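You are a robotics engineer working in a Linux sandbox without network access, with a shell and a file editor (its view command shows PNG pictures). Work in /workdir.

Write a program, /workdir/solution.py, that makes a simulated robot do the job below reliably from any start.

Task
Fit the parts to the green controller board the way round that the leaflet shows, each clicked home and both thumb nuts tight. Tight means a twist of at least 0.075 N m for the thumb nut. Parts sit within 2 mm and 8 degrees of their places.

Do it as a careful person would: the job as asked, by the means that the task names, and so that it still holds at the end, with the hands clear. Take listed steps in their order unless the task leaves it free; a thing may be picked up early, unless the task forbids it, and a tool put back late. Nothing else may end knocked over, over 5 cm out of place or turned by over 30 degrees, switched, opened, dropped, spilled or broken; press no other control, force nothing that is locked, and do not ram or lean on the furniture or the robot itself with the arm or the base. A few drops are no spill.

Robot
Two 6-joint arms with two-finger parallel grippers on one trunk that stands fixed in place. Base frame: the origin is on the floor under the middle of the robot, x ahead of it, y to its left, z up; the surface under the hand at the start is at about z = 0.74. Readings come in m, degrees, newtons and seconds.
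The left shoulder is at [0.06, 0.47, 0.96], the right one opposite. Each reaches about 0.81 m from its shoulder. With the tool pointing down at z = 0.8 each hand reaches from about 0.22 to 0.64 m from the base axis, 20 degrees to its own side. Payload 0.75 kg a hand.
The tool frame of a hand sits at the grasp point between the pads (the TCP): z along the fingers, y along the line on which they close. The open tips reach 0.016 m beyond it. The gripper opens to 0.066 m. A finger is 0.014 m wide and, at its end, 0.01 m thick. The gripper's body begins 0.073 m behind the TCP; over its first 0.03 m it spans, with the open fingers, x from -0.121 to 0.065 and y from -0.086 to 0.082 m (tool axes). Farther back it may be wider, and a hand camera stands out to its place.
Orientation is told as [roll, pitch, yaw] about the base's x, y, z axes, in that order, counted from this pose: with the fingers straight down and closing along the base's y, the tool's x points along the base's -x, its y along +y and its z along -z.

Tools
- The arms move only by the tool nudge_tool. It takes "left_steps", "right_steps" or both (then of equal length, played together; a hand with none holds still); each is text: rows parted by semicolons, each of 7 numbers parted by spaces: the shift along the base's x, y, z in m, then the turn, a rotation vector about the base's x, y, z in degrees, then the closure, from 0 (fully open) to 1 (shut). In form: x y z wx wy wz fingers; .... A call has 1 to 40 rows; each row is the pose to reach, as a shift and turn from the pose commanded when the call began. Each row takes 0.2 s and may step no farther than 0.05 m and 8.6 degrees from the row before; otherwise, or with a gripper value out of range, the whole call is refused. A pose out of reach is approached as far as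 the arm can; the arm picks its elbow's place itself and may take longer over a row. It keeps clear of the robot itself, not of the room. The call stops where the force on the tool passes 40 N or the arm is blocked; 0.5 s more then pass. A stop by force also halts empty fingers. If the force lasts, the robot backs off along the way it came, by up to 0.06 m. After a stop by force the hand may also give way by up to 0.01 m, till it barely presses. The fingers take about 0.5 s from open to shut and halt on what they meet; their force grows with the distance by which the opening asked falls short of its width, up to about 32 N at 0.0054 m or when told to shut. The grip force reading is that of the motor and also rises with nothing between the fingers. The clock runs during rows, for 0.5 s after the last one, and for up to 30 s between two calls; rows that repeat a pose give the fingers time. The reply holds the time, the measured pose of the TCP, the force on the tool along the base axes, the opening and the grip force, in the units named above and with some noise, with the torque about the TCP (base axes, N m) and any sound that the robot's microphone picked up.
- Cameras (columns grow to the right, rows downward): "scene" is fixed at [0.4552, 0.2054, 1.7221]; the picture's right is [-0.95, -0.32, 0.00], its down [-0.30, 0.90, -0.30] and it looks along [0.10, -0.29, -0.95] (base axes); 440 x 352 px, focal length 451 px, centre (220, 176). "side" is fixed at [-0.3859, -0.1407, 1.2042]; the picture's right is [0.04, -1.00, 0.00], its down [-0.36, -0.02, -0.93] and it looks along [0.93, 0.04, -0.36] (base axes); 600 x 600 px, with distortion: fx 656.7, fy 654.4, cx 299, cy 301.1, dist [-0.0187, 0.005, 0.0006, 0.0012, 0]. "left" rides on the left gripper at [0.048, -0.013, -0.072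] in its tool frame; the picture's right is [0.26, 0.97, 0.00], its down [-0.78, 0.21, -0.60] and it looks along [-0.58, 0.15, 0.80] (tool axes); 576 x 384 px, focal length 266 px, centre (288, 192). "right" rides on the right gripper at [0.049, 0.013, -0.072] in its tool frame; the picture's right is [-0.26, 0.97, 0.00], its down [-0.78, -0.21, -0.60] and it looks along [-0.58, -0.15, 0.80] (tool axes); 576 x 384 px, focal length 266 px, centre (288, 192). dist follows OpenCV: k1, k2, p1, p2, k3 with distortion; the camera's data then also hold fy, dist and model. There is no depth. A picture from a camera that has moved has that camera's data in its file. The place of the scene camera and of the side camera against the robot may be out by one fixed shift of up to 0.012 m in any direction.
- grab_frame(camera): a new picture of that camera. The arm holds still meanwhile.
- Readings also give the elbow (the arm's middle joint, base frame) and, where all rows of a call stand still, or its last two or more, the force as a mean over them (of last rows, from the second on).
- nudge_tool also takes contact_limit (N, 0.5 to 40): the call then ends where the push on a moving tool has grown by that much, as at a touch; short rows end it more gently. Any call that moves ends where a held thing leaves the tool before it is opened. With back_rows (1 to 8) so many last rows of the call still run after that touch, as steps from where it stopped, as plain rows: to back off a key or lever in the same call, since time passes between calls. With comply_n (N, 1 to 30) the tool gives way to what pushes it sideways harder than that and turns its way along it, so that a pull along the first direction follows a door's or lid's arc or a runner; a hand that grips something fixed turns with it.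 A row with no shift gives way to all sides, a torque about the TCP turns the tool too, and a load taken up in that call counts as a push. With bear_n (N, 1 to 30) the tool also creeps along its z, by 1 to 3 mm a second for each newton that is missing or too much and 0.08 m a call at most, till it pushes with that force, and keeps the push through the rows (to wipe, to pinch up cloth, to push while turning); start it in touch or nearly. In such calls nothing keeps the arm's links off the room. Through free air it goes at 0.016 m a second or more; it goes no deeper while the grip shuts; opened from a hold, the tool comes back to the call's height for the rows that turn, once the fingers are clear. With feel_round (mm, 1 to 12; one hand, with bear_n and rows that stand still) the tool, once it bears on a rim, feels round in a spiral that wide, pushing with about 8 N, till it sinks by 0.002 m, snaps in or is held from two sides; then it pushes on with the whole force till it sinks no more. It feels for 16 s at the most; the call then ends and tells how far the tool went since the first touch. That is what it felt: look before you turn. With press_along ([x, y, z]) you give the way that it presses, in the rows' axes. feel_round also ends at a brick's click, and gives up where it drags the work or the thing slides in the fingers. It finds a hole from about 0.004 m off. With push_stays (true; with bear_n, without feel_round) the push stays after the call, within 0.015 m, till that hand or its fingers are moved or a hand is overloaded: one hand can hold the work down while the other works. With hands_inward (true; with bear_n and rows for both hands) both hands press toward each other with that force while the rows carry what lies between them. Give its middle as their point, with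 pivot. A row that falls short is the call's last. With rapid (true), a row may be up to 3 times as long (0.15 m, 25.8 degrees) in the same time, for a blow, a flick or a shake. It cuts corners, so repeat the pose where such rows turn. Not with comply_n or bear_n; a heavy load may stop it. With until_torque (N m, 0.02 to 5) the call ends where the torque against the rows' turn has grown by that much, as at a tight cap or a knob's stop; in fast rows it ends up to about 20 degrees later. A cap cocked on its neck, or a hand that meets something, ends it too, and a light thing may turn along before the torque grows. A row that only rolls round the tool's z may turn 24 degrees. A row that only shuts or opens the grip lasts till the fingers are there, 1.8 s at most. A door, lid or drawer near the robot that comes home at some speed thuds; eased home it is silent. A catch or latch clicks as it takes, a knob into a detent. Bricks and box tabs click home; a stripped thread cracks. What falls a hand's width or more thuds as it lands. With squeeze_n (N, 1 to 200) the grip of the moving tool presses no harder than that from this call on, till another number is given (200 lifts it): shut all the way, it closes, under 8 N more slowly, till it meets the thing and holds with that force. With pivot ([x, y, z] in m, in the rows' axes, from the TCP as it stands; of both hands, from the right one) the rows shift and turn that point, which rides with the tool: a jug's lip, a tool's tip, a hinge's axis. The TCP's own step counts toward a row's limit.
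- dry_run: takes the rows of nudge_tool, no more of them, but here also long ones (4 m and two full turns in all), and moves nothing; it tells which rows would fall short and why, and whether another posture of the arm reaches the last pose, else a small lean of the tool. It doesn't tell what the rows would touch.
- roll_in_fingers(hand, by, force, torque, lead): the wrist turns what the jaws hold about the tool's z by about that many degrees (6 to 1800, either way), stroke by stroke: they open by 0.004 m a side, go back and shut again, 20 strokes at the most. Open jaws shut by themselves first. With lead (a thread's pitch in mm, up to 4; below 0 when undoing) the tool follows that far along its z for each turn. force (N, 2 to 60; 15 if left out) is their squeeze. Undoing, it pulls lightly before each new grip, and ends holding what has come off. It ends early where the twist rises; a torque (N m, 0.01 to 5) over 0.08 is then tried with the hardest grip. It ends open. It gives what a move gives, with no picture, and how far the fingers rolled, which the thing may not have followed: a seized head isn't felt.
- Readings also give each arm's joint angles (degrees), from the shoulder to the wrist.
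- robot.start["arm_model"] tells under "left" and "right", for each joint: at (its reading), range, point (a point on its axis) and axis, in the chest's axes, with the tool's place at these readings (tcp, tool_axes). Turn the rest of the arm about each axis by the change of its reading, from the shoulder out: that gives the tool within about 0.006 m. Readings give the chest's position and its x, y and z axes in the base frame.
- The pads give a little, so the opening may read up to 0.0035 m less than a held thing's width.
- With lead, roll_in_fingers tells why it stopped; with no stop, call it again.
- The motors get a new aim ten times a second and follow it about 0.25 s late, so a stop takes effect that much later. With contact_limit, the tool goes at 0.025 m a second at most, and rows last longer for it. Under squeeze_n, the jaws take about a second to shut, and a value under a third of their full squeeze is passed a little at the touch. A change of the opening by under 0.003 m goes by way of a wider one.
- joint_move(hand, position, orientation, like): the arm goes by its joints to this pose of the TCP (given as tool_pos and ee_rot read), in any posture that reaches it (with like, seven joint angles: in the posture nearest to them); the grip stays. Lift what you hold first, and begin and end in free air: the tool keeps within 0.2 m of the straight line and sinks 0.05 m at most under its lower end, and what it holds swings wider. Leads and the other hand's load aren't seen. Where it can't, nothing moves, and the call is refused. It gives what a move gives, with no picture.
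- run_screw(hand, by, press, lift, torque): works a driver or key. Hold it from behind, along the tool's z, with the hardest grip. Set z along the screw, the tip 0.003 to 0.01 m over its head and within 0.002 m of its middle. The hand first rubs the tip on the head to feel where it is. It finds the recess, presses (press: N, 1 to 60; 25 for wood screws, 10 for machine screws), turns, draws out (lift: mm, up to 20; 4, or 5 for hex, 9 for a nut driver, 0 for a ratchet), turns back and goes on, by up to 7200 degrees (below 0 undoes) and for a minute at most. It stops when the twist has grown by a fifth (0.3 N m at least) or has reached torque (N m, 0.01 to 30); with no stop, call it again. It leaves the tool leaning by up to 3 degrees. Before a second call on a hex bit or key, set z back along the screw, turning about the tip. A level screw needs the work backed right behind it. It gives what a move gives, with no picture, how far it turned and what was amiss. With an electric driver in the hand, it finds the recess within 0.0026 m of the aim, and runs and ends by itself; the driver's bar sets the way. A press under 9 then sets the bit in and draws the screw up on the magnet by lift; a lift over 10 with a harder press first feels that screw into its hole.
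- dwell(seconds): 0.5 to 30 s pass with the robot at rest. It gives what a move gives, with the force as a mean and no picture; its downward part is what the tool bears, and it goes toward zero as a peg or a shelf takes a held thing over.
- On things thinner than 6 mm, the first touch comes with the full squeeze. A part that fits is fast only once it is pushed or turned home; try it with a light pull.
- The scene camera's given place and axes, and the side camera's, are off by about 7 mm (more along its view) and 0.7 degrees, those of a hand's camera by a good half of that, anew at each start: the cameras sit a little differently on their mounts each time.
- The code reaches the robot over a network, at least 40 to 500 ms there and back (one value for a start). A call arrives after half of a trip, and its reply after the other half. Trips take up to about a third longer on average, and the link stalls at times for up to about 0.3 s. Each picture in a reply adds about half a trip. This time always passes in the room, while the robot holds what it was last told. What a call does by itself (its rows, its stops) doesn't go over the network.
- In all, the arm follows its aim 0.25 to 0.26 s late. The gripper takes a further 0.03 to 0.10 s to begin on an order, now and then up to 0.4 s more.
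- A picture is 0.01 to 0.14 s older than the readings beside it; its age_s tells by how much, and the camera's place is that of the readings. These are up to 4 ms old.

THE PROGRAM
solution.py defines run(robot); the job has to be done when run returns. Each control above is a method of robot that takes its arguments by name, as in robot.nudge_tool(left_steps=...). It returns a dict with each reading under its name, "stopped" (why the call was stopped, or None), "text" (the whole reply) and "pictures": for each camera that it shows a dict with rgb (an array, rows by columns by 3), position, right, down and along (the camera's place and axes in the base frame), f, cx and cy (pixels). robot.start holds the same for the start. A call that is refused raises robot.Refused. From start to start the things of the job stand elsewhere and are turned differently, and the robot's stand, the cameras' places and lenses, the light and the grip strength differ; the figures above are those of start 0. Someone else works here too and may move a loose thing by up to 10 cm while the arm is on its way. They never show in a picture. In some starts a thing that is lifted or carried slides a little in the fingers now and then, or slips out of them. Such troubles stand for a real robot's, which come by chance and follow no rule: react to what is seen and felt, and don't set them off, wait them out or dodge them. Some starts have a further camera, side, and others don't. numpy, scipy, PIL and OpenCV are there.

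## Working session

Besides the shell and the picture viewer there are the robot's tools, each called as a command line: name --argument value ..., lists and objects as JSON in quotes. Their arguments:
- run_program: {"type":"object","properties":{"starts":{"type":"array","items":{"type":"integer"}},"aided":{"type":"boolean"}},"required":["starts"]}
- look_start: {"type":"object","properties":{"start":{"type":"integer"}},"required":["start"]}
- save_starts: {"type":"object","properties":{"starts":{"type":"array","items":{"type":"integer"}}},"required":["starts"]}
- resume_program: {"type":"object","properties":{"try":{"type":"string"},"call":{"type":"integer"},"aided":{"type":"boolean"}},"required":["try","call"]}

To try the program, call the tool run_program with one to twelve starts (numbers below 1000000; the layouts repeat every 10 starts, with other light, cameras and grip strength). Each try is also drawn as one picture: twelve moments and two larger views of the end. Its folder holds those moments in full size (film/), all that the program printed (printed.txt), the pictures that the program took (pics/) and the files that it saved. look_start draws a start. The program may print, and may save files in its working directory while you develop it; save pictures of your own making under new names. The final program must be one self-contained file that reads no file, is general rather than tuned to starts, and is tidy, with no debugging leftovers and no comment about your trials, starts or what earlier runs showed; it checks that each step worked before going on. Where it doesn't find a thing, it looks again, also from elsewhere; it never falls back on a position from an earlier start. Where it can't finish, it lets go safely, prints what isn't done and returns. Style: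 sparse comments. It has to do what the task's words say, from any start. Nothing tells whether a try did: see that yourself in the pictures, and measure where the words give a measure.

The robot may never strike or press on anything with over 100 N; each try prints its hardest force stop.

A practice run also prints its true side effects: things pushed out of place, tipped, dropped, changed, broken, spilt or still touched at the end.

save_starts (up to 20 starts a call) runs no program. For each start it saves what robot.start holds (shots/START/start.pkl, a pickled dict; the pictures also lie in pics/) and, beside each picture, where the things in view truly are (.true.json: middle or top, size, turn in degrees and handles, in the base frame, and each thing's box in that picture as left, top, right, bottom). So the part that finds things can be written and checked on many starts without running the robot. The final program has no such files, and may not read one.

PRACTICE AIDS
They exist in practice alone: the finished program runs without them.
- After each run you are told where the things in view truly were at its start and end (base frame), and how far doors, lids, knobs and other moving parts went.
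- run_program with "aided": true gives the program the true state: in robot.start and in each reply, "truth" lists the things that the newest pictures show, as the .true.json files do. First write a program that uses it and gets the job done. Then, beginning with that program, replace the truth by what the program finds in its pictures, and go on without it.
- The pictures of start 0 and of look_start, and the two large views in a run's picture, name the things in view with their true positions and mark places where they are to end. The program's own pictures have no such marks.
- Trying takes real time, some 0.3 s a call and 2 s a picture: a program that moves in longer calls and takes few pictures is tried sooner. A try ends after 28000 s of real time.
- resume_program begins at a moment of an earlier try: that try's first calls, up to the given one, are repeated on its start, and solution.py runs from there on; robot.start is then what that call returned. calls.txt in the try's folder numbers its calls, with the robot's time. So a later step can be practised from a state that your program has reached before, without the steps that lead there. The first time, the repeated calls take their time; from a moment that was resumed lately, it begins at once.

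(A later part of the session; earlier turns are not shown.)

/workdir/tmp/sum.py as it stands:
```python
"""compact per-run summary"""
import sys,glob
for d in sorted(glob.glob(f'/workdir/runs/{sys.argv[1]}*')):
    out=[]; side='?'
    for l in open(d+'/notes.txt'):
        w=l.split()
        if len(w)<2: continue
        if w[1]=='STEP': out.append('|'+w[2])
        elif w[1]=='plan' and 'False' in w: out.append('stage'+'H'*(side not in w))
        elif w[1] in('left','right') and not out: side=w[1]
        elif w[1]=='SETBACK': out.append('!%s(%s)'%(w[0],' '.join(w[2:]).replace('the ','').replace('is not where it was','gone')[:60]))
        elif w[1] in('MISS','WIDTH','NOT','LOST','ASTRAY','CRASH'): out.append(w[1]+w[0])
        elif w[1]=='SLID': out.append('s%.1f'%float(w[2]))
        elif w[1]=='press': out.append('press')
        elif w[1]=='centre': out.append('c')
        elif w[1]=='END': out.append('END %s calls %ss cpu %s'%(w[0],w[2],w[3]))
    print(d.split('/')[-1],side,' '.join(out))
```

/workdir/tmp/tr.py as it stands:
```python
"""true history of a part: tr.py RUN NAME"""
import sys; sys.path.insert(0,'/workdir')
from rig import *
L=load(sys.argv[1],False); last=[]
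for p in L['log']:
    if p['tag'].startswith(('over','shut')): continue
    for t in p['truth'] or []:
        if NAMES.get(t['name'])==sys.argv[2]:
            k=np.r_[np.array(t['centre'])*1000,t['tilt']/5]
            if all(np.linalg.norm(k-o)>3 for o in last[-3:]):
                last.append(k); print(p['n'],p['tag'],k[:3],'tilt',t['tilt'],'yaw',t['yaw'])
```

run_program --starts '[100,101,102,104,105,106,107,108,109,116,117,126]' --aided true

```text
start 100: the program ran to its end; ended at 1422 s after 883 calls; force stops 0; side effects: none; picture: runs/034_start100/film.png
truly, at the start (base frame, m): driver module middle [0.571, -0.091, 0.751], turned 170.0 degrees; driver module middle [0.4, -0.215, 0.751], turned 17.0 degrees; driver module middle [0.532, 0.009, 0.751], turned 62.0 degrees; plug-in relay middle [0.337, -0.103, 0.755], turned 34.0 degrees; plug-in relay middle [0.285, -0.196, 0.755], turned -133.0 degrees; processor module middle [0.626, 0.021, 0.747], turned 58.0 degrees; radio module middle [0.453, -0.097, 0.751], turned -53.0 degrees; wide terminal block middle [0.386, -0.139, 0.751], turned -17.0 degrees; narrow terminal block middle [0.412, -0.175, 0.751], turned -173.0 degrees; cartridge fuse middle [0.582, -0.01, 0.751], turned -142.0 degrees; display module middle [0.348, -0.352, 0.748], turned 67.0 degrees; thumb nut middle [0.561, 0.048, 0.746], turned 69.0 degrees; thumb nut middle [0.396, -0.019, 0.746], turned 129.0 degrees; push-on knob middle [0.405, -0.068, 0.748], turned -83.0 degrees
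truly, at the end (base frame, m): driver module middle [0.605, -0.201, 0.775], turned -135.0 degrees; driver module middle [0.577, -0.229, 0.775], turned -135.0 degrees; driver module middle [0.549, -0.257, 0.775], turned -135.0 degrees; plug-in relay middle [0.484, -0.322, 0.78], turned -136.0 degrees; plug-in relay middle [0.516, -0.289, 0.781], turned -135.0 degrees; processor module middle [0.566, -0.176, 0.771], turned -135.0 degrees; radio module middle [0.526, -0.217, 0.777], turned -135.0 degrees; wide terminal block middle [0.536, -0.134, 0.774], turned -135.0 degrees; narrow terminal block middle [0.502, -0.168, 0.774], turned -136.0 degrees; cartridge fuse middle [0.466, -0.205, 0.773], turned 45.0 degrees; display module middle [0.468, -0.269, 0.773], turned -137.0 degrees; thumb nut middle [0.444, -0.292, 0.781], turned -108.0 degrees; thumb nut middle [0.491, -0.246, 0.781], turned 94.0 degrees; push-on knob middle [0.424, -0.248, 0.778], turned -119.0 degrees
truly, parts that move: brown mailer left inner wall turns from 90 (shut) to 0 (open) degrees: -0 at the start, -0 to -0 on the way, -0 at the end; brown mailer left lid wing turns from 90 (shut) to 0 (open) degrees: 0 at the start, 0 to 0 on the way, 0 at the end
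All parts are home and both nuts are tight.

start 101: the program ran to its end; ended at 1458 s after 874 calls; force stops 0; side effects: none; picture: runs/034_start101/film.png
truly, at the start (base frame, m): driver module middle [0.568, 0.033, 0.751], turned -101.0 degrees; driver module middle [0.508, -0.048, 0.751], turned 128.0 degrees; driver module middle [0.486, 0.014, 0.751], turned -145.0 degrees; plug-in relay middle [0.445, -0.166, 0.755], turned 0.0 degrees; plug-in relay middle [0.34, -0.239, 0.755], turned -167.0 degrees; processor module middle [0.408, -0.358, 0.747], turned 107.0 degrees; radio module middle [0.629, -0.066, 0.751], turned -112.0 degrees; wide terminal block middle [0.543, 0.124, 0.751], turned -150.0 degrees; narrow terminal block middle [0.304, -0.37, 0.751], turned -176.0 degrees; cartridge fuse middle [0.291, -0.137, 0.751], turned -82.0 degrees; display module middle [0.395, -0.091, 0.748], turned 142.0 degrees; thumb nut middle [0.466, -0.124, 0.746], turned -97.0 degrees; thumb nut middle [0.534, 0.073, 0.746], turned -177.0 degrees; push-on knob middle [0.324, -0.194, 0.748], turned -116.0 degrees; controller leaflet middle [0.597, -0.4, 0.873], turned -133.0 degrees
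truly, at the end (base frame, m): driver module middle [0.548, -0.257, 0.775], turned -136.0 degrees; driver module middle [0.577, -0.229, 0.775], turned -135.0 degrees; driver module middle [0.606, -0.201, 0.774], turned -135.0 degrees; plug-in relay middle [0.484, -0.322, 0.78], turned -135.0 degrees; plug-in relay middle [0.516, -0.29, 0.78], turned -135.0 degrees; processor module middle [0.566, -0.177, 0.772], turned -135.0 degrees; radio module middle [0.526, -0.217, 0.776], turned -136.0 degrees; wide terminal block middle [0.536, -0.134, 0.774], turned -135.0 degrees; narrow terminal block middle [0.502, -0.168, 0.774], turned -135.0 degrees; cartridge fuse middle [0.466, -0.206, 0.773], turned -135.0 degrees; display module middle [0.468, -0.269, 0.773], turned -135.0 degrees; thumb nut middle [0.491, -0.246, 0.781], turned -112.0 degrees; thumb nut middle [0.444, -0.292, 0.781], turned 107.0 degrees; push-on knob middle [0.424, -0.248, 0.778], turned -131.0 degrees; controller leaflet middle [0.597, -0.4, 0.873], turned -133.0 degrees
truly, parts that move: brown mailer left lid wing turns from 90 (shut) to 0 (open) degrees: 0 at the start, 0 to 0 on the way, 0 at the end; brown mailer left inner wall turns from 90 (shut) to 0 (open) degrees: -0 at the start, -0 to -0 on the way, -0 at the end; brown mailer lid turns from 90 (shut) to 0 (open) degrees: -0 at the start, -0 to -0 on the way, -0 at the end
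All parts are home and both nuts are tight.

start 102: the program ran to its end; ended at 1407 s after 898 calls; force stops 0; side effects: none; picture: runs/034_start102/film.png
truly, at the start (base frame, m): driver module middle [0.37, -0.098, 0.751], turned 178.0 degrees; driver module middle [0.674, -0.132, 0.751], turned 91.0 degrees; driver module middle [0.599, -0.089, 0.751], turned -16.0 degrees; plug-in relay middle [0.314, -0.152, 0.755], turned 119.0 degrees; plug-in relay middle [0.284, -0.251, 0.755], turned -22.0 degrees; processor module middle [0.57, 0.089, 0.747], turned -102.0 degrees; radio module middle [0.259, -0.127, 0.751], turned -111.0 degrees; wide terminal block middle [0.321, -0.463, 0.751], turned -18.0 degrees; narrow terminal block middle [0.373, -0.044, 0.751], turned 159.0 degrees; cartridge fuse middle [0.47, 0.037, 0.751], turned 101.0 degrees; display module middle [0.447, -0.1, 0.748], turned 146.0 degrees; thumb nut middle [0.55, -0.036, 0.746], turned 66.0 degrees; thumb nut middle [0.579, 0.008, 0.746], turned -136.0 degrees; push-on knob middle [0.372, -0.336, 0.748], turned 85.0 degrees; controller leaflet middle [0.589, -0.477, 0.873], turned -141.0 degrees
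truly, at the end (base frame, m): driver module middle [0.605, -0.201, 0.775], turned -135.0 degrees; driver module middle [0.549, -0.257, 0.775], turned -135.0 degrees; driver module middle [0.577, -0.229, 0.774], turned -135.0 degrees; plug-in relay middle [0.483, -0.322, 0.78], turned -135.0 degrees; plug-in relay middle [0.517, -0.29, 0.78], turned -135.0 degrees; processor module middle [0.566, -0.176, 0.773], turned -136.0 degrees; radio module middle [0.525, -0.217, 0.777], turned -135.0 degrees; wide terminal block middle [0.536, -0.134, 0.774], turned -135.0 degrees; narrow terminal block middle [0.502, -0.168, 0.774], turned -135.0 degrees; cartridge fuse middle [0.466, -0.205, 0.774], turned -135.0 degrees; display module middle [0.468, -0.269, 0.773], turned -135.0 degrees; thumb nut middle [0.491, -0.246, 0.781], turned 90.0 degrees; thumb nut middle [0.444, -0.292, 0.781], turned 167.0 degrees; push-on knob middle [0.424, -0.248, 0.778], turned 90.0 degrees; controller leaflet middle [0.589, -0.477, 0.873], turned -141.0 degrees
truly, parts that move: brown mailer left inner wall turns from 90 (shut) to 0 (open) degrees: -0 at the start, -0 to -0 on the way, -0 at the end; brown mailer tuck flap turns from 90 (shut) to 0 (open) degrees: -0 at the start, -0 to -0 on the way, -0 at the end
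All parts are home and both nuts are tight.

start 104: the program ran to its end; ended at 1099 s after 776 calls; force stops 0; side effects: none; picture: runs/034_start104/film.png
truly, at the start (base frame, m): driver module middle [0.318, 0.096, 0.751], turned -118.0 degrees; driver module middle [0.33, 0.391, 0.751], turned -133.0 degrees; driver module middle [0.319, 0.344, 0.751], turned -28.0 degrees; plug-in relay middle [0.53, -0.057, 0.755], turned 58.0 degrees; plug-in relay middle [0.298, 0.139, 0.755], turned -89.0 degrees; processor module middle [0.509, 0.485, 0.747], turned 77.0 degrees; radio module middle [0.388, 0.323, 0.751], turned -112.0 degrees; wide terminal block middle [0.421, 0.377, 0.751], turned 121.0 degrees; narrow terminal block middle [0.424, 0.449, 0.751], turned 81.0 degrees; cartridge fuse middle [0.406, 0.274, 0.751], turned -26.0 degrees; display module middle [0.382, 0.022, 0.748], turned -146.0 degrees; thumb nut middle [0.368, 0.156, 0.746], turned 97.0 degrees; thumb nut middle [0.361, 0.277, 0.746], turned 177.0 degrees; push-on knob middle [0.395, 0.113, 0.748], turned -9.0 degrees; brown mailer left inner wall middle [0.385, -0.264, 0.741], turned to -0.0 degrees (shut 90.0, open 0.0); brown mailer left wall top middle [0.385, -0.293, 0.741], turned to -0.0 degrees (shut 90.0, open 0.0)
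truly, at the end (base frame, m): driver module middle [0.57, 0.286, 0.776], turned -90.0 degrees; driver module middle [0.57, 0.246, 0.775], turned -90.0 degrees; driver module middle [0.57, 0.207, 0.775], turned -90.0 degrees; plug-in relay middle [0.57, 0.115, 0.78], turned -90.0 degrees; plug-in relay middle [0.57, 0.161, 0.78], turned -90.0 degrees; processor module middle [0.525, 0.276, 0.772], turned -90.0 degrees; radio module middle [0.525, 0.218, 0.777], turned -90.0 degrees; wide terminal block middle [0.473, 0.284, 0.774], turned -89.0 degrees; narrow terminal block middle [0.473, 0.236, 0.774], turned -90.0 degrees; cartridge fuse middle [0.475, 0.185, 0.773], turned 90.0 degrees; display module middle [0.521, 0.141, 0.773], turned -91.0 degrees; thumb nut middle [0.521, 0.108, 0.781], turned 105.0 degrees; thumb nut middle [0.521, 0.173, 0.781], turned -171.0 degrees; push-on knob middle [0.475, 0.125, 0.778], turned -19.0 degrees; brown mailer left front ear middle [0.314, -0.333, 0.741], turned to -0.0 degrees (shut 90.0, open 0.0); brown mailer front wall middle [0.312, -0.428, 0.741], turned to 0.0 degrees (shut 90.0, open 0.0)
truly, parts that move: brown mailer left inner wall turns from 90 (shut) to 0 (open) degrees: -0 at the start, -0 to -0 on the way, -0 at the end; brown mailer left wall top turns from 90 (shut) to 0 (open) degrees: -0 at the start, -0 to -0 on the way, -0 at the end; brown mailer left front ear turns from 90 (shut) to 0 (open) degrees: -0 at the start, -0 to -0 on the way, -0 at the end; brown mailer front wall turns from 90 (shut) to 0 (open) degrees: 0 at the start, 0 to 0 on the way, 0 at the end; brown mailer left outer wall turns from 90 (shut) to 0 (open) degrees: -0 at the start, -0 to -0 on the way, -0 at the end
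All parts are home and both nuts are tight.

start 105: the program ran to its end; ended at 1620 s after 847 calls; force stops 0; side effects: none; picture: runs/034_start105/film.png
truly, at the start (base frame, m): driver module middle [0.383, 0.198, 0.751], turned -159.0 degrees; driver module middle [0.343, 0.503, 0.751], turned -146.0 degrees; driver module middle [0.298, 0.375, 0.751], turned -17.0 degrees; plug-in relay middle [0.444, -0.06, 0.755], turned 179.0 degrees; plug-in relay middle [0.412, -0.003, 0.755], turned 60.0 degrees; processor module middle [0.496, 0.45, 0.747], turned -124.0 degrees; radio module middle [0.385, 0.25, 0.751], turned 174.0 degrees; wide terminal block middle [0.397, 0.504, 0.751], turned -153.0 degrees; narrow terminal block middle [0.383, 0.383, 0.751], turned -75.0 degrees; cartridge fuse middle [0.388, 0.327, 0.751], turned 6.0 degrees; display module middle [0.394, 0.084, 0.748], turned -70.0 degrees; thumb nut middle [0.325, 0.25, 0.746], turned 82.0 degrees; thumb nut middle [0.49, 0.036, 0.746], turned 60.0 degrees; push-on knob middle [0.317, 0.207, 0.748], turned 177.0 degrees; brown mailer left inner wall middle [0.385, -0.264, 0.741], turned to -0.0 degrees (shut 90.0, open 0.0); brown mailer left wall top middle [0.385, -0.293, 0.741], turned to -0.0 degrees (shut 90.0, open 0.0)
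truly, at the end (base frame, m): driver module middle [0.57, 0.286, 0.776], turned -90.0 degrees; driver module middle [0.57, 0.246, 0.775], turned -90.0 degrees; driver module middle [0.57, 0.206, 0.775], turned -89.0 degrees; plug-in relay middle [0.57, 0.161, 0.78], turned -90.0 degrees; plug-in relay middle [0.57, 0.115, 0.78], turned -90.0 degrees; processor module middle [0.525, 0.275, 0.773], turned -90.0 degrees; radio module middle [0.525, 0.218, 0.777], turned -89.0 degrees; wide terminal block middle [0.474, 0.284, 0.774], turned -89.0 degrees; narrow terminal block middle [0.473, 0.236, 0.774], turned -89.0 degrees; cartridge fuse middle [0.475, 0.184, 0.773], turned 90.0 degrees; display module middle [0.521, 0.141, 0.773], turned -90.0 degrees; thumb nut middle [0.521, 0.173, 0.781], turned 96.0 degrees; thumb nut middle [0.521, 0.108, 0.781], turned 30.0 degrees; push-on knob middle [0.475, 0.124, 0.778], turned 166.0 degrees; brown mailer left front ear middle [0.314, -0.333, 0.741], turned to -0.0 degrees (shut 90.0, open 0.0); brown mailer front wall middle [0.312, -0.428, 0.741], turned to 0.0 degrees (shut 90.0, open 0.0)
truly, parts that move: brown mailer left inner wall turns from 90 (shut) to 0 (open) degrees: -0 at the start, -0 to -0 on the way, -0 at the end; brown mailer left wall top turns from 90 (shut) to 0 (open) degrees: -0 at the start, -0 to -0 on the way, -0 at the end; brown mailer left front ear turns from 90 (shut) to 0 (open) degrees: -0 at the start, -0 to -0 on the way, -0 at the end; brown mailer front wall turns from 90 (shut) to 0 (open) degrees: 0 at the start, 0 to 0 on the way, 0 at the end; brown mailer left outer wall turns from 90 (shut) to 0 (open) degrees: -0 at the start, -0 to -0 on the way, -0 at the end
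All parts are home and both nuts are tight.

start 106: the program ran to its end; ended at 4471 s after 2492 calls; force stops 0; side effects: none; picture: runs/034_start106/film.png
truly, at the start (base frame, m): driver module middle [0.492, 0.08, 0.751], turned -92.0 degrees; driver module middle [0.646, 0.133, 0.751], turned 119.0 degrees; driver module middle [0.406, -0.036, 0.751], turned 177.0 degrees; plug-in relay middle [0.317, -0.345, 0.755], turned 60.0 degrees; plug-in relay middle [0.285, -0.152, 0.755], turned 147.0 degrees; processor module middle [0.505, -0.076, 0.747], turned -4.0 degrees; radio module middle [0.45, -0.335, 0.751], turned 116.0 degrees; wide terminal block middle [0.475, -0.029, 0.751], turned -27.0 degrees; narrow terminal block middle [0.462, 0.035, 0.751], turned 157.0 degrees; cartridge fuse middle [0.499, -0.291, 0.751], turned -163.0 degrees; display module middle [0.584, 0.074, 0.748], turned -97.0 degrees; thumb nut middle [0.533, -0.033, 0.746], turned 122.0 degrees; thumb nut middle [0.523, 0.124, 0.746], turned 31.0 degrees; push-on knob middle [0.43, -0.122, 0.748], turned 145.0 degrees; brown mailer left inner wall middle [0.156, -0.388, 0.741], turned to -0.0 degrees (shut 90.0, open 0.0); controller leaflet middle [0.644, -0.352, 0.873], turned -134.0 degrees
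truly, at the end (base frame, m): driver module middle [0.62, -0.186, 0.774], turned -135.0 degrees; driver module middle [0.676, -0.13, 0.775], turned -135.0 degrees; driver module middle [0.648, -0.158, 0.774], turned -135.0 degrees; plug-in relay middle [0.555, -0.252, 0.78], turned -135.0 degrees; plug-in relay middle [0.587, -0.219, 0.78], turned -135.0 degrees; processor module middle [0.636, -0.106, 0.772], turned -135.0 degrees; radio module middle [0.596, -0.146, 0.776], turned -135.0 degrees; wide terminal block middle [0.607, -0.063, 0.774], turned -135.0 degrees; narrow terminal block middle [0.573, -0.097, 0.774], turned -137.0 degrees; cartridge fuse middle [0.537, -0.135, 0.773], turned -135.0 degrees; display module middle [0.539, -0.198, 0.772], turned -135.0 degrees; thumb nut middle [0.562, -0.175, 0.785], turned -135.0 degrees; thumb nut middle [0.515, -0.222, 0.781], turned -135.0 degrees; push-on knob middle [0.495, -0.177, 0.778], turned 130.0 degrees; brown mailer left inner wall middle [0.156, -0.388, 0.741], turned to -0.0 degrees (shut 90.0, open 0.0); brown mailer left back ear middle [0.158, -0.487, 0.741], turned to 0.0 degrees (shut 90.0, open 0.0)
truly, parts that move: brown mailer left inner wall turns from 90 (shut) to 0 (open) degrees: -0 at the start, -0 to -0 on the way, -0 at the end; brown mailer left back ear turns from 90 (shut) to 0 (open) degrees: 0 at the start, 0 to 0 on the way, 0 at the end; brown mailer left wall top turns from 90 (shut) to 0 (open) degrees: -0 at the start, -0 to -0 on the way, -0 at the end; brown mailer left lid wing turns from 90 (shut) to 0 (open) degrees: 0 at the start, 0 to 0 on the way, 0 at the end; brown mailer left outer wall turns from 90 (shut) to 0 (open) degrees: -0 at the start, -0 to -0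 on the way, -0 at the end
Not done: nut at (29, -2).

start 107: the program ran to its end; ended at 1162 s after 819 calls; force stops 0; side effects: none; picture: runs/034_start107/film.png
truly, at the start (base frame, m): driver module middle [0.335, 0.351, 0.751], turned -75.0 degrees; driver module middle [0.308, 0.491, 0.751], turned 144.0 degrees; driver module middle [0.306, 0.228, 0.751], turned -169.0 degrees; plug-in relay middle [0.367, 0.165, 0.755], turned -47.0 degrees; plug-in relay middle [0.379, 0.231, 0.755], turned -110.0 degrees; processor module middle [0.441, 0.433, 0.747], turned -24.0 degrees; radio module middle [0.347, 0.286, 0.751], turned -98.0 degrees; wide terminal block middle [0.422, 0.071, 0.751], turned 99.0 degrees; narrow terminal block middle [0.307, 0.186, 0.751], turned 85.0 degrees; cartridge fuse middle [0.363, 0.024, 0.751], turned -94.0 degrees; display module middle [0.53, 0.474, 0.748], turned -57.0 degrees; thumb nut middle [0.372, 0.34, 0.746], turned -3.0 degrees; thumb nut middle [0.467, -0.061, 0.746], turned -40.0 degrees; push-on knob middle [0.308, 0.115, 0.748], turned -8.0 degrees; brown mailer left inner wall middle [0.385, -0.263, 0.741], turned to -0.0 degrees (shut 90.0, open 0.0); brown mailer left wall top middle [0.385, -0.292, 0.741], turned to -0.0 degrees (shut 90.0, open 0.0)
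truly, at the end (base frame, m): driver module middle [0.57, 0.286, 0.774], turned -90.0 degrees; driver module middle [0.57, 0.246, 0.775], turned -90.0 degrees; driver module middle [0.57, 0.206, 0.775], turned -90.0 degrees; plug-in relay middle [0.569, 0.161, 0.78], turned -90.0 degrees; plug-in relay middle [0.57, 0.115, 0.78], turned -89.0 degrees; processor module middle [0.525, 0.276, 0.772], turned -91.0 degrees; radio module middle [0.524, 0.219, 0.776], turned -90.0 degrees; wide terminal block middle [0.473, 0.285, 0.774], turned -90.0 degrees; narrow terminal block middle [0.473, 0.237, 0.774], turned -90.0 degrees; cartridge fuse middle [0.475, 0.185, 0.773], turned -90.0 degrees; display module middle [0.521, 0.141, 0.773], turned -90.0 degrees; thumb nut middle [0.521, 0.174, 0.781], turned -15.0 degrees; thumb nut middle [0.521, 0.108, 0.781], turned 10.0 degrees; push-on knob middle [0.475, 0.125, 0.778], turned 21.0 degrees; brown mailer left front ear middle [0.314, -0.333, 0.741], turned to -0.0 degrees (shut 90.0, open 0.0); brown mailer front wall middle [0.313, -0.427, 0.741], turned to 0.0 degrees (shut 90.0, open 0.0)
truly, parts that move: brown mailer left inner wall turns from 90 (shut) to 0 (open) degrees: -0 at the start, -0 to -0 on the way, -0 at the end; brown mailer left wall top turns from 90 (shut) to 0 (open) degrees: -0 at the start, -0 to -0 on the way, -0 at the end; brown mailer left front ear turns from 90 (shut) to 0 (open) degrees: -0 at the start, -0 to -0 on the way, -0 at the end; brown mailer front wall turns from 90 (shut) to 0 (open) degrees: 0 at the start, 0 to 0 on the way, 0 at the end; brown mailer left outer wall turns from 90 (shut) to 0 (open) degrees: -0 at the start, -0 to -0 on the way, -0 at the end
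All parts are home and both nuts are tight.

start 108: the program ran to its end; ended at 1365 s after 791 calls; force stops 0; side effects: none; picture: runs/034_start108/film.png
truly, at the start (base frame, m): driver module middle [0.608, -0.099, 0.751], turned -154.0 degrees; driver module middle [0.559, -0.029, 0.751], turned -14.0 degrees; driver module middle [0.641, -0.06, 0.751], turned 7.0 degrees; plug-in relay middle [0.405, -0.357, 0.755], turned 133.0 degrees; plug-in relay middle [0.449, -0.08, 0.755], turned -23.0 degrees; processor module middle [0.663, -0.128, 0.747], turned -22.0 degrees; radio module middle [0.523, 0.111, 0.751], turned 130.0 degrees; wide terminal block middle [0.441, 0.006, 0.751], turned 0.0 degrees; narrow terminal block middle [0.575, 0.016, 0.751], turned -25.0 degrees; cartridge fuse middle [0.49, -0.069, 0.751], turned -74.0 degrees; display module middle [0.317, -0.153, 0.748], turned -67.0 degrees; thumb nut middle [0.326, -0.049, 0.746], turned 143.0 degrees; thumb nut middle [0.347, -0.086, 0.746], turned -63.0 degrees; push-on knob middle [0.376, -0.218, 0.748], turned -8.0 degrees; controller leaflet middle [0.593, -0.444, 0.873], turned -151.0 degrees
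truly, at the end (base frame, m): driver module middle [0.605, -0.201, 0.775], turned -135.0 degrees; driver module middle [0.577, -0.229, 0.774], turned -135.0 degrees; driver module middle [0.549, -0.257, 0.775], turned -135.0 degrees; plug-in relay middle [0.484, -0.322, 0.78], turned -135.0 degrees; plug-in relay middle [0.517, -0.29, 0.78], turned -135.0 degrees; processor module middle [0.566, -0.177, 0.771], turned -135.0 degrees; radio module middle [0.526, -0.217, 0.775], turned -136.0 degrees; wide terminal block middle [0.536, -0.134, 0.774], turned -135.0 degrees; narrow terminal block middle [0.502, -0.168, 0.774], turned -135.0 degrees; cartridge fuse middle [0.466, -0.205, 0.774], turned 45.0 degrees; display module middle [0.467, -0.269, 0.773], turned -136.0 degrees; thumb nut middle [0.491, -0.246, 0.781], turned 107.0 degrees; thumb nut middle [0.444, -0.292, 0.781], turned -100.0 degrees; push-on knob middle [0.424, -0.248, 0.778], turned -23.0 degrees; controller leaflet middle [0.593, -0.444, 0.873], turned -151.0 degrees
truly, parts that move: brown mailer lid turns from 90 (shut) to 0 (open) degrees: -0 at the start, -0 to -0 on the way, -0 at the end; brown mailer left inner wall turns from 90 (shut) to 0 (open) degrees: -0 at the start, -0 to -0 on the way, -0 at the end
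All parts are home and both nuts are tight.

start 109: the program ran to its end; ended at 1743 s after 1080 calls; force stops 0; side effects: none; picture: runs/034_start109/film.png
truly, at the start (base frame, m): driver module middle [0.552, 0.095, 0.751], turned 176.0 degrees; driver module middle [0.393, -0.105, 0.751], turned 28.0 degrees; driver module middle [0.407, -0.04, 0.751], turned 172.0 degrees; plug-in relay middle [0.37, -0.263, 0.755], turned -21.0 degrees; plug-in relay middle [0.564, -0.058, 0.755], turned -117.0 degrees; processor module middle [0.613, 0.089, 0.747], turned -128.0 degrees; radio module middle [0.309, -0.073, 0.751], turned 27.0 degrees; wide terminal block middle [0.406, -0.181, 0.751], turned -114.0 degrees; narrow terminal block middle [0.396, 0.018, 0.751], turned -106.0 degrees; cartridge fuse middle [0.324, -0.185, 0.751], turned -41.0 degrees; display module middle [0.513, 0.016, 0.748], turned 132.0 degrees; thumb nut middle [0.452, -0.328, 0.746], turned 53.0 degrees; thumb nut middle [0.441, -0.136, 0.746], turned -133.0 degrees; push-on knob middle [0.352, -0.306, 0.748], turned 166.0 degrees; controller leaflet middle [0.705, -0.347, 0.873], turned -138.0 degrees
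truly, at the end (base frame, m): driver module middle [0.585, -0.222, 0.775], turned -135.0 degrees; driver module middle [0.613, -0.194, 0.775], turned -136.0 degrees; driver module middle [0.641, -0.165, 0.774], turned -135.0 degrees; plug-in relay middle [0.552, -0.254, 0.78], turned -135.0 degrees; plug-in relay middle [0.519, -0.287, 0.78], turned -135.0 degrees; processor module middle [0.601, -0.141, 0.771], turned -135.0 degrees; radio module middle [0.561, -0.182, 0.776], turned -135.0 degrees; wide terminal block middle [0.571, -0.098, 0.774], turned -135.0 degrees; narrow terminal block middle [0.537, -0.132, 0.774], turned -135.0 degrees; cartridge fuse middle [0.502, -0.17, 0.773], turned -134.0 degrees; display module middle [0.503, -0.234, 0.773], turned -135.0 degrees; thumb nut middle [0.48, -0.257, 0.781], turned 59.0 degrees; thumb nut middle [0.526, -0.21, 0.781], turned -143.0 degrees; push-on knob middle [0.459, -0.212, 0.778], turned 176.0 degrees
truly, parts that move: brown mailer left back ear turns from 90 (shut) to 0 (open) degrees: 0 at the start, 0 to 0 on the way, 0 at the end; brown mailer left lid wing turns from 90 (shut) to 0 (open) degrees: 0 at the start, 0 to 0 on the way, 0 at the end
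All parts are home and both nuts are tight.

start 116: the program ran to its end; ended at 5215 s after 2558 calls; force stops 1, the hardest at 47 N; side effects: none; picture: runs/034_start116/film.png
truly, at the start (base frame, m): driver module middle [0.492, 0.08, 0.751], turned -92.0 degrees; driver module middle [0.646, 0.133, 0.751], turned 119.0 degrees; driver module middle [0.406, -0.036, 0.751], turned 177.0 degrees; plug-in relay middle [0.317, -0.345, 0.755], turned 60.0 degrees; plug-in relay middle [0.285, -0.151, 0.755], turned 147.0 degrees; processor module middle [0.505, -0.076, 0.747], turned -4.0 degrees; radio module middle [0.45, -0.335, 0.751], turned 116.0 degrees; wide terminal block middle [0.475, -0.029, 0.751], turned -27.0 degrees; narrow terminal block middle [0.462, 0.035, 0.751], turned 157.0 degrees; cartridge fuse middle [0.499, -0.291, 0.751], turned -162.0 degrees; display module middle [0.584, 0.074, 0.748], turned -97.0 degrees; thumb nut middle [0.533, -0.033, 0.746], turned 122.0 degrees; thumb nut middle [0.523, 0.124, 0.746], turned 31.0 degrees; push-on knob middle [0.43, -0.122, 0.748], turned 145.0 degrees; controller leaflet middle [0.644, -0.351, 0.873], turned -134.0 degrees; brown mailer left inner wall middle [0.157, -0.388, 0.741], turned to -0.0 degrees (shut 90.0, open 0.0)
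truly, at the end (base frame, m): driver module middle [0.62, -0.187, 0.775], turned -135.0 degrees; driver module middle [0.648, -0.158, 0.775], turned -135.0 degrees; driver module middle [0.676, -0.13, 0.775], turned -135.0 degrees; plug-in relay middle [0.555, -0.252, 0.78], turned -135.0 degrees; plug-in relay middle [0.587, -0.219, 0.78], turned -135.0 degrees; processor module middle [0.637, -0.106, 0.773], turned -135.0 degrees; radio module middle [0.596, -0.146, 0.775], turned -135.0 degrees; wide terminal block middle [0.607, -0.063, 0.774], turned -134.0 degrees; narrow terminal block middle [0.572, -0.097, 0.774], turned -135.0 degrees; cartridge fuse middle [0.537, -0.135, 0.773], turned -135.0 degrees; display module middle [0.539, -0.198, 0.773], turned -137.0 degrees; thumb nut middle [0.562, -0.175, 0.781], turned 117.0 degrees; thumb nut middle [0.515, -0.222, 0.781], turned -46.0 degrees; push-on knob middle [0.495, -0.177, 0.778], turned 131.0 degrees; brown mailer left inner wall middle [0.157, -0.388, 0.741], turned to -0.0 degrees (shut 90.0, open 0.0); brown mailer left back ear middle [0.158, -0.487, 0.741], turned to 0.0 degrees (shut 90.0, open 0.0)
truly, parts that move: brown mailer left inner wall turns from 90 (shut) to 0 (open) degrees: -0 at the start, -0 to -0 on the way, -0 at the end; brown mailer left back ear turns from 90 (shut) to 0 (open) degrees: 0 at the start, 0 to 0 on the way, 0 at the end; brown mailer left wall top turns from 90 (shut) to 0 (open) degrees: -0 at the start, -0 to -0 on the way, -0 at the end; brown mailer left outer wall turns from 90 (shut) to 0 (open) degrees: -0 at the start, -0 to -0 on the way, -0 at the end; brown mailer left lid wing turns from 90 (shut) to 0 (open) degrees: 0 at the start, 0 to 0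 on the way, 0 at the end
Not done: narrow terminal at (-34, -48).

start 117: the program ran to its end; ended at 1206 s after 806 calls; force stops 0; side effects: none; picture: runs/034_start117/film.png
truly, at the start (base frame, m): driver module middle [0.335, 0.35, 0.751], turned -75.0 degrees; driver module middle [0.308, 0.491, 0.751], turned 144.0 degrees; driver module middle [0.306, 0.227, 0.751], turned -170.0 degrees; plug-in relay middle [0.367, 0.165, 0.755], turned -47.0 degrees; plug-in relay middle [0.379, 0.231, 0.755], turned -110.0 degrees; processor module middle [0.441, 0.432, 0.747], turned -24.0 degrees; radio module middle [0.347, 0.286, 0.751], turned -98.0 degrees; wide terminal block middle [0.422, 0.071, 0.751], turned 99.0 degrees; narrow terminal block middle [0.307, 0.186, 0.751], turned 85.0 degrees; cartridge fuse middle [0.363, 0.024, 0.751], turned -94.0 degrees; display module middle [0.531, 0.474, 0.748], turned -57.0 degrees; thumb nut middle [0.372, 0.339, 0.746], turned -3.0 degrees; thumb nut middle [0.467, -0.061, 0.746], turned -40.0 degrees; push-on knob middle [0.308, 0.115, 0.748], turned -8.0 degrees; brown mailer left inner wall middle [0.385, -0.264, 0.741], turned to -0.0 degrees (shut 90.0, open 0.0); brown mailer left wall top middle [0.385, -0.293, 0.741], turned to -0.0 degrees (shut 90.0, open 0.0)
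truly, at the end (base frame, m): driver module middle [0.57, 0.286, 0.775], turned -90.0 degrees; driver module middle [0.57, 0.246, 0.775], turned -90.0 degrees; driver module middle [0.57, 0.206, 0.775], turned -90.0 degrees; plug-in relay middle [0.57, 0.161, 0.78], turned -90.0 degrees; plug-in relay middle [0.57, 0.114, 0.78], turned -90.0 degrees; processor module middle [0.525, 0.275, 0.773], turned -90.0 degrees; radio module middle [0.525, 0.218, 0.776], turned -90.0 degrees; wide terminal block middle [0.473, 0.285, 0.774], turned -90.0 degrees; narrow terminal block middle [0.473, 0.236, 0.774], turned -90.0 degrees; cartridge fuse middle [0.475, 0.184, 0.773], turned -90.0 degrees; display module middle [0.521, 0.141, 0.772], turned -90.0 degrees; thumb nut middle [0.521, 0.173, 0.781], turned -15.0 degrees; thumb nut middle [0.521, 0.107, 0.781], turned 23.0 degrees; push-on knob middle [0.475, 0.124, 0.778], turned -18.0 degrees; brown mailer left front ear middle [0.314, -0.333, 0.741], turned to -0.0 degrees (shut 90.0, open 0.0); brown mailer front wall middle [0.312, -0.428, 0.741], turned to 0.0 degrees (shut 90.0, open 0.0)
truly, parts that move: brown mailer left inner wall turns from 90 (shut) to 0 (open) degrees: -0 at the start, -0 to -0 on the way, -0 at the end; brown mailer left wall top turns from 90 (shut) to 0 (open) degrees: -0 at the start, -0 to -0 on the way, -0 at the end; brown mailer left front ear turns from 90 (shut) to 0 (open) degrees: -0 at the start, -0 to -0 on the way, -0 at the end; brown mailer left outer wall turns from 90 (shut) to 0 (open) degrees: -0 at the start, -0 to -0 on the way, -0 at the end; brown mailer front wall turns from 90 (shut) to 0 (open) degrees: 0 at the start, 0 to 0 on the way, 0 at the end
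All parts are home and both nuts are tight.

start 126: the program ran to its end; ended at 1649 s after 1058 calls; force stops 0; side effects: none; picture: runs/034_start126/film.png
truly, at the start (base frame, m): driver module middle [0.492, 0.08, 0.751], turned -92.0 degrees; driver module middle [0.646, 0.133, 0.751], turned 119.0 degrees; driver module middle [0.406, -0.036, 0.751], turned 177.0 degrees; plug-in relay middle [0.317, -0.345, 0.755], turned 60.0 degrees; plug-in relay middle [0.285, -0.151, 0.755], turned 147.0 degrees; processor module middle [0.505, -0.076, 0.747], turned -4.0 degrees; radio module middle [0.45, -0.335, 0.751], turned 116.0 degrees; wide terminal block middle [0.475, -0.029, 0.751], turned -27.0 degrees; narrow terminal block middle [0.462, 0.035, 0.751], turned 157.0 degrees; cartridge fuse middle [0.499, -0.291, 0.751], turned -162.0 degrees; display module middle [0.584, 0.074, 0.748], turned -97.0 degrees; thumb nut middle [0.533, -0.033, 0.746], turned 122.0 degrees; thumb nut middle [0.523, 0.124, 0.746], turned 31.0 degrees; push-on knob middle [0.43, -0.122, 0.748], turned 145.0 degrees; controller leaflet middle [0.644, -0.351, 0.873], turned -134.0 degrees; brown mailer left inner wall middle [0.157, -0.388, 0.741], turned to -0.0 degrees (shut 90.0, open 0.0)
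truly, at the end (base frame, m): driver module middle [0.62, -0.186, 0.775], turned -136.0 degrees; driver module middle [0.648, -0.159, 0.775], turned -135.0 degrees; driver module middle [0.676, -0.13, 0.775], turned -135.0 degrees; plug-in relay middle [0.555, -0.252, 0.78], turned -135.0 degrees; plug-in relay middle [0.587, -0.219, 0.78], turned -135.0 degrees; processor module middle [0.637, -0.106, 0.771], turned -135.0 degrees; radio module middle [0.597, -0.146, 0.776], turned -136.0 degrees; wide terminal block middle [0.607, -0.063, 0.774], turned -135.0 degrees; narrow terminal block middle [0.573, -0.097, 0.774], turned -136.0 degrees; cartridge fuse middle [0.537, -0.135, 0.773], turned -136.0 degrees; display module middle [0.539, -0.198, 0.772], turned -135.0 degrees; thumb nut middle [0.562, -0.175, 0.781], turned 82.0 degrees; thumb nut middle [0.515, -0.222, 0.781], turned -46.0 degrees; push-on knob middle [0.495, -0.177, 0.778], turned 130.0 degrees; brown mailer left inner wall middle [0.157, -0.388, 0.741], turned to -0.0 degrees (shut 90.0, open 0.0)
truly, parts that move: brown mailer left inner wall turns from 90 (shut) to 0 (open) degrees: -0 at the start, -0 to -0 on the way, -0 at the end; brown mailer tuck flap turns from 90 (shut) to 0 (open) degrees: -0 at the start, -0 to -0 on the way, -0 at the end; brown mailer left wall top turns from 90 (shut) to 0 (open) degrees: -0 at the start, -0 to -0 on the way, -0 at the end; brown mailer left outer wall turns from 90 (shut) to 0 (open) degrees: -0 at the start, -0 to -0 on the way, -0 at the end; brown mailer left lid wing turns from 90 (shut) to 0 (open) degrees: 0 at the start, 0 to 0 on the way, 0 at the end; brown mailer left back ear turns from 90 (shut) to 0 (open) degrees: 0 at the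 start, 0 to 0 on the way, 0 at the end
All parts are home and both nuts are tight.
```

```bash
cd /workdir; python tmp/sum.py 034 | cut -c1-1500
```

```text
034_start100 right |0 |1 |2 stage |3 |4 |5 stageH !273(processor gone) stageH press |6 |7 |8 c c |9 stage s1.3 c |10 |11 |12 stage |13 END 883 calls 1422s cpu 103
034_start101 right |0 |1 |2 stageH stage |3 |4 |5 |6 stage |7 |8 c c c c c c c c !553(arm stopped short: stopped in row 7 (right hand): held thing) c |9 stage c c |10 stageH |11 |12 |13 END 874 calls 1458s cpu 96
034_start102 right |0 |1 s2.0 |2 stage s3.2 |3 |4 s6.0 |5 stageH |6 press |7 |8 stage c c |9 stage c c |10 |11 |12 press |13 !864(knob gone) END 898 calls 1406s cpu 106
034_start104 left |0 |1 |2 |3 |4 !211(relay gone) stage |5 press |6 |7 |8 c c c c c c |9 MISS547 c c c |10 |11 |12 |13 END 776 calls 1099s cpu 71
034_start105 left |0 |1 |2 !142(driver gone) |3 |4 stage !299(relay gone) stage |5 |6 |7 |8 c c c c |9 c c |10 |11 |12 |13 END 847 calls 1619s cpu 195
034_start106 right |0 stageH stageH !106(driver gone) stageH |1 |2 |3 |4 |5 stage |6 press |7 stageH |8 stage !576(arm stopped short: stopped in row 3 (right hand): held thing) LOST578 stageH MISS664 !668(nut is out of place in fingers) MISS725 !729(nut is out of place in fingers) MISS786 !790(nut is out of place in fingers) MISS845 !849(nut is out of place in fingers) MISS904 !908(nut is out of place in fingers) MISS968 !972(nut is out of place in fingers) MISS1028 !1032(nut is out of place in fingers) MISS1096 !1100(nut is out of place in fingers) MISS1156 !1160(nut is out of place in fingers) !1183(nut gone) stage |9 stage c c c c c |10 stage MISS1466 MISS1479 press |11 stage press |12 |13 !1647(knob gone) s1.7 |8 !1693(nut gone) !1722(nut gone) !1755(nut gone) !1808(nut gone) !1821(nut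 gone) !1859(nut gone) !1895(nut gone) stage !1908(nut is out of reach) !1912(nut gone) !1940(nut gone) !1967(nut gone) !1989(nut gone) !2066(nut gone) !2088(nut gone) |8 !2110(nut gone) !2131(nut gone) !2148(nut gone) !2173(nut gone) !2202(nut gone) !2223(nut gone) !2243(nut gone) !2262(nut gone) !2296(nut gone) !2326(nut gone) !2352(nut gone) !2403(nut gone) !2451(nut gone) !2490(nut gone) END 2492 calls 4471s cpu 859
034_start107 left |0 |1 |2 |3 |4 |5 |6 |7 |8 c |9 stage c c c c c !643(arm stopped short: stopped in row 7 (left hand): held thing ) c |10 |11 |12 |13 END 819 calls 1162s cpu 65
034_start108 right |0 |1 |2 stage |3 |4 |5 stage s0.8 |6 stageH |7 |8 c c |9 c c c |10 |11 stage |12 |13 END 791 calls 1364s cpu 78
034_start109 right |0 |1 |2 stageH |3 |4 stage |5 stageH press |6 press |7 stageH |8 c c |9 c c |10 |11 |12 |13 press press press ASTRAY1004 stage END 1080 calls 1743s cpu 111
034_start116 right |0 !73(fingers did not get round driver) |1 stageH |2 stageH |3 s2.9 |4 |5 stage s1.9 |6 press |7 stageH !480(fingers did not get round display) stageH |8 stage !626(arm stopped short: stopped in row 4 (right hand): held thing) LOST628 stage s3.1 c !740(arm stopped short: stopped in row 2 (right hand): force on t) c c c c |9 stageH c c |10 stage press |11 stage ASTRAY1152 !1164(narrow terminal gone) !1197(narrow terminal gone) !1226(narrow terminal gone) !1292(no narrow terminal was found) !1337(narrow terminal gone) !1412(no narrow terminal was found) !1470(narrow terminal gone) !1504(narrow terminal gone) !1571(narrow terminal gone) !1640(no narrow terminal was found) !1671(narrow terminal gone) |12 |13 !1745(knob gone) |11 !1813(narrow terminal gone) !1838(narrow terminal gone) !1851(narrow terminal gone) !1870(narrow terminal gone) !1884(narrow terminal gone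) !1898(narrow terminal gone) !1925(narrow terminal gone) !1933(narrow terminal gone) !1950(narrow terminal gone) !1965(narrow terminal gone) !1982(narrow terminal gone) !2007(narrow terminal gone) !2033(narrow terminal gone) !2058(narrow terminal gone) |11 !2069(narrow terminal gone) !2104(narrow terminal gone) !2155(narrow terminal gone) !2190(narrow terminal gone) !2259(narrow terminal gone) !2287(narrow terminal gone) !2326(narrow terminal gone) !2384(narrow terminal gone) !2420(narrow terminal gone) stage !2469(narrow terminal is out of reach) !2490(narrow terminal gone) !2505(narrow terminal go
034_start117 left |0 |1 |2 |3 |4 |5 |6 |7 |8 c c c c |9 stage c c c |10 |11 |12 |13 !755(knob gone) END 806 calls 1206s cpu 70
034_start126 right |0 |1 !94(driver gone) stageH |2 stageH |3 |4 s4.7 |5 stage |6 |7 stageH |8 stage c c c c c c c c |9 stageH c c |10 stage !877(fingers did not get round wide terminal) |11 stage |12 |13 END 1058 calls 1649s cpu 110
```

```bash
cd /workdir && awk '$1>=535 && $1<=730' runs/034_start106/notes.txt | cut -c1-170; python tmp/tr.py 034_start106 nut | head -40
```

```text
537   down [-0.5 -0.4 -0.9] 0.00
538   sight 244 0.64 [-0.4 0.0 0.0]
539   width -1.24 -0.44 0.00
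540   hand 194 0.61 0.10
543   hand 173 0.63 0.10
547   set down [1.4 0.2 0.8]
555 inspect nut 193 0.60 [-1.5 -0.2 -20.0] 0.00 [408.2 -28.0 746.6]
555 plan nut right True 0.76 3.00 [408.2 -28.0 746.6]
560   sight 252 0.63 [0.0 0.4 0.0]
564   down [0.5 0.7 0.0] -0.10
565   sight 253 0.61 [0.0 -0.2 0.0]
566   width -1.20 -0.27 60
567   hand 190 0.45 -0.20
570   hand 195 0.57 -0.10
570   board 33 [-0.1 -0.2 -0.0 -0.0 -0.1 0.0]
576 SETBACK the arm stopped short: stopped in row 3 (right hand): the held thing left the tool; the commanded pose is now the measured one
578 LOST
597 inspect nut 217 0.54 [-0.8 -0.5 -0.4] 0.00 [521.6 124.0 746.6]
597 plan nut left False 16 3.00 [521.6 124.0 746.6]
602   sight 243 0.59 [0.0 -0.2 0.0]
606   down [-0.7 0.4 -1.3] -1.33
607   sight 238 0.55 [-0.6 0.2 0.0]
608   width -1.24 -1.15 0.00
609   hand 188 0.48 -0.10
612   hand 132 0.49 0.20
616   set down [0.8 -0.6 1.2]
631 inspect nut 246 0.60 [0.6 -0.5 40.0] 0.00 [426.7 -11.1 746.6]
631 plan nut right True 1.00 3.00 [426.7 -11.1 746.6]
634   sight 251 0.63 [0.2 0.0 0.0]
638   down [-0.1 -0.5 -1.1] -0.34
639   sight 249 0.56 [-0.4 0.2 0.0]
640   width -1.40 -0.04 60
641   hand 187 0.43 0.20
644   hand 191 0.53 0.10
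644   board 34 [0.2 -0.2 0.1 -0.2 -0.1 -0.0]
658   over [-2.0 -0.7 -7.2] (0, 0)
659     in [-2.7 0.6 7.1] 15
662     pull 0.32 -5.20
663     pull 0.62 -5.80
664     pull 2.52 -6.00
664 MISS
668   hand 199 0.54 -2.50
668 SETBACK the nut is out of place in the fingers
671   hand 162 0.50 -2.50
675   set down [0.2 0.6 -0.1]
691 inspect nut 206 0.56 [-4.2 0.5 -40.0] 0.00 [355.2 -284.2 746.6]
691 plan nut right True 0.99 3.00 [355.2 -284.2 746.6]
694   sight 251 0.67 [0.0 -0.2 0.0]
698   down [0.9 0.0 0.5] -0.37
699   sight 247 0.61 [-0.4 0.2 0.0]
700   width -0.90 -0.18 40
701   hand 197 0.50 0.30
704   hand 196 0.51 -0.00
704   board 65 [-0.3 -0.1 0.0 0.1 0.1 0.1]
718   over [-1.0 0.2 -4.7] (0, 0)
719     in [-0.9 1.1 7.7] 18
722     pull 0.48 -4.60
723     pull 0.88 -5.80
724     pull 2.07 -7.30
725     pull 5.27 -6.30
725 MISS
729   hand 205 0.62 -2.10
729 SETBACK the nut is out of place in the fingers
6  [533. -33. 746.] tilt 0 yaw 122.0
6  [523. 124. 746.] tilt 0 yaw 31.0
555 inspect nut [409. -28. 746.] tilt 0 yaw 140.0
581 free [ 562. -175.  786.] tilt 0 yaw 100.0
625 inspect nut [427. -11. 746.] tilt 0 yaw -11.0
683 inspect nut [ 355. -284.  746.] tilt 0 yaw -46.0
803 inspect nut [ 340. -300.  746.] tilt 0 yaw -35.0
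807 inspect nut [ 562. -175.  786.] tilt 0 yaw -119.0
1175 inspect nut [ 343. -287.  749.] tilt 90 yaw 111.0
1232 free [ 359. -155.  748.] tilt 49 yaw -44.0
1269 free [ 308. -164.  746.] tilt 0 yaw -99.0
1272 inspect nut [ 562. -175.  785.] tilt 0 yaw -135.0
1309 left nut [ 515. -222.  786.] tilt 0 yaw 122.0
1399 inspect wide terminal [ 515. -222.  781.] tilt 0 yaw -135.0
```

```bash
cd /workdir && awk '$1>=585 && $1<=760' runs/034_start116/notes.txt | cut -c1-170;  awk '$1>=1120 && $1<=1165' runs/034_start116/notes.txt | cut -c1-170; python tmp/tr.py 034_start116 nut | head -20
```

```text
592 inspect nut 176 0.58 [-0.7 -1.8 0.0] 0.00 [391.2 -46.7 746.6]
592 plan nut right True 0.93 3.00 [391.2 -46.7 746.6]
595   sight 255 0.63 [0.0 0.8 0.0]
609   down [-0.5 -1.0 -0.4] 0.55
610   sight 248 0.54 [0.2 0.0 0.0]
611   width -1.10 0.67 60
612   hand 194 0.44 -0.20
615   hand 196 0.54 0.50
615   board 30 [0.1 0.1 0.2 -0.1 -0.1 -0.0]
626 SETBACK the arm stopped short: stopped in row 4 (right hand): the held thing left the tool; the commanded pose is now the measured one
628 LOST
646 inspect nut 233 0.61 [9.8 -0.9 0.0] 0.00 [561.2 -174.9 785.4]
646 plan nut right False 9.56 6.00 [561.2 -174.9 785.4]
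650   sight 268 0.76 [0.2 0.2 0.0]
654   down [-0.3 0.2 0.8] 40
655   sight 248 0.71 [-0.2 0.0 0.0]
656   width -1.04 40 0.00
657   hand 182 0.59 0.10
660   hand 134 0.26 1.70
660 SLID 3.10
664   set down [0.1 -0.1 -1.3]
680 inspect nut 161 0.55 [1.6 3.2 -0.0] 0.00 [360.5 -279.4 746.6]
680 plan nut right True 1.04 3.00 [360.5 -279.4 746.6]
683   sight 261 0.67 [-0.2 0.0 0.0]
687   down [0.5 0.2 0.2] -0.24
688   sight 252 0.55 [-0.2 0.0 0.0]
689   width -0.80 -0.07 40
690   hand 199 0.47 -0.00
693   hand 201 0.51 -0.10
693   board 26 [-0.0 0.1 0.1 -0.1 -0.1 -0.0]
697   over [-0.4 -0.2 -0.9] (0, 0)
698     in [0.3 0.2 0.7] 6.80
699     0 [0.3 0.2 0.6] 5.80 False
700     5 [0.3 0.2 0.6] 7.20 False
701     5 [0.4 0.3 0.3] 11 False
704     pull -0.50 -7.10
705     pull -0.50 -11
706     pull -0.10 -14
712   placed 1.34 0.73 [-0.5 -0.4]
712   strokes 0.00 [30.1 59.3 42.9 1.0 77.9 -0.4] -150 150
726   centre [-0.1 0.1 -0.5]
728    grip 16 [0.1 0.0 0.1]
730       300 False 150 -0.01
734    grip 16 [-0.2 -0.1 -1.0]
736       600 False 150 0.07
740 SETBACK the arm stopped short: stopped in row 2 (right hand): the force on the tool passed its limit at 47 N (the readings are from after the stop); the commanded pos
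743   placed 1.34 0.75 [-0.3 0.1]
743   strokes 0.00 [30.1 59.3 42.9 1.0 77.9 -0.4] -150 150
757   centre [0.1 -0.3 0.4]
759    grip 16 [0.1 0.0 0.7]
1122   down [1.4 1.6 1.7] -0.34
1123   sight 122 0.58 [-0.1 0.2 -0.1]
1124   width -1.15 -0.37 3.44
1125   hand 74 0.55 1.80
1129   hand 66 0.54 -0.10
1129   board None [0.0 0.0 0.0 0.0 0.0 0.0]
1138   over [-0.1 -0.4 -0.2] (0, 0)
1139     in [0.0 -0.2 5.7] 4.30
1140     0 [0.2 0.3 0.7] 6.30 False
1141     5 [0.2 0.8 -0.3] 7.90 False
1142     5 [0.4 0.8 -0.4] 12 False
1143     5 [0.3 0.9 -0.4] 16 False
1144     5 [0.6 0.8 -0.5] 17 False
1145     5 [0.6 1.0 -0.7] 23 False
1152   placed 0.46 0.12 [-7.2 1.3]
1152 ASTRAY
1164 inspect narrow terminal 247 0.17 [-11.7 -0.6 -18.7] 60 [588.4 -82.1 773.0]
1164 SETBACK the narrow terminal is not where it was
6  [533. -33. 746.] tilt 0 yaw 122.0
6  [523. 124. 746.] tilt 0 yaw 31.0
592 inspect nut [392. -46. 746.] tilt 0 yaw 123.0
631 free [ 562. -175.  786.] tilt 0 yaw 89.0
672 inspect nut [ 360. -279.  746.] tilt 0 yaw 95.0
672 inspect nut [523. 124. 746.] tilt 0 yaw 31.0
826 inspect nut [ 562. -175.  781.] tilt 0 yaw 117.0
862 inspect nut [428. -10. 746.] tilt 0 yaw -10.0
901 left nut [ 515. -222.  786.] tilt 0 yaw -148.0
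989 inspect wide terminal [ 515. -222.  781.] tilt 0 yaw -46.0
994 hover wide terminal [ 562. -175.  781.] tilt 0 yaw 117.0
```

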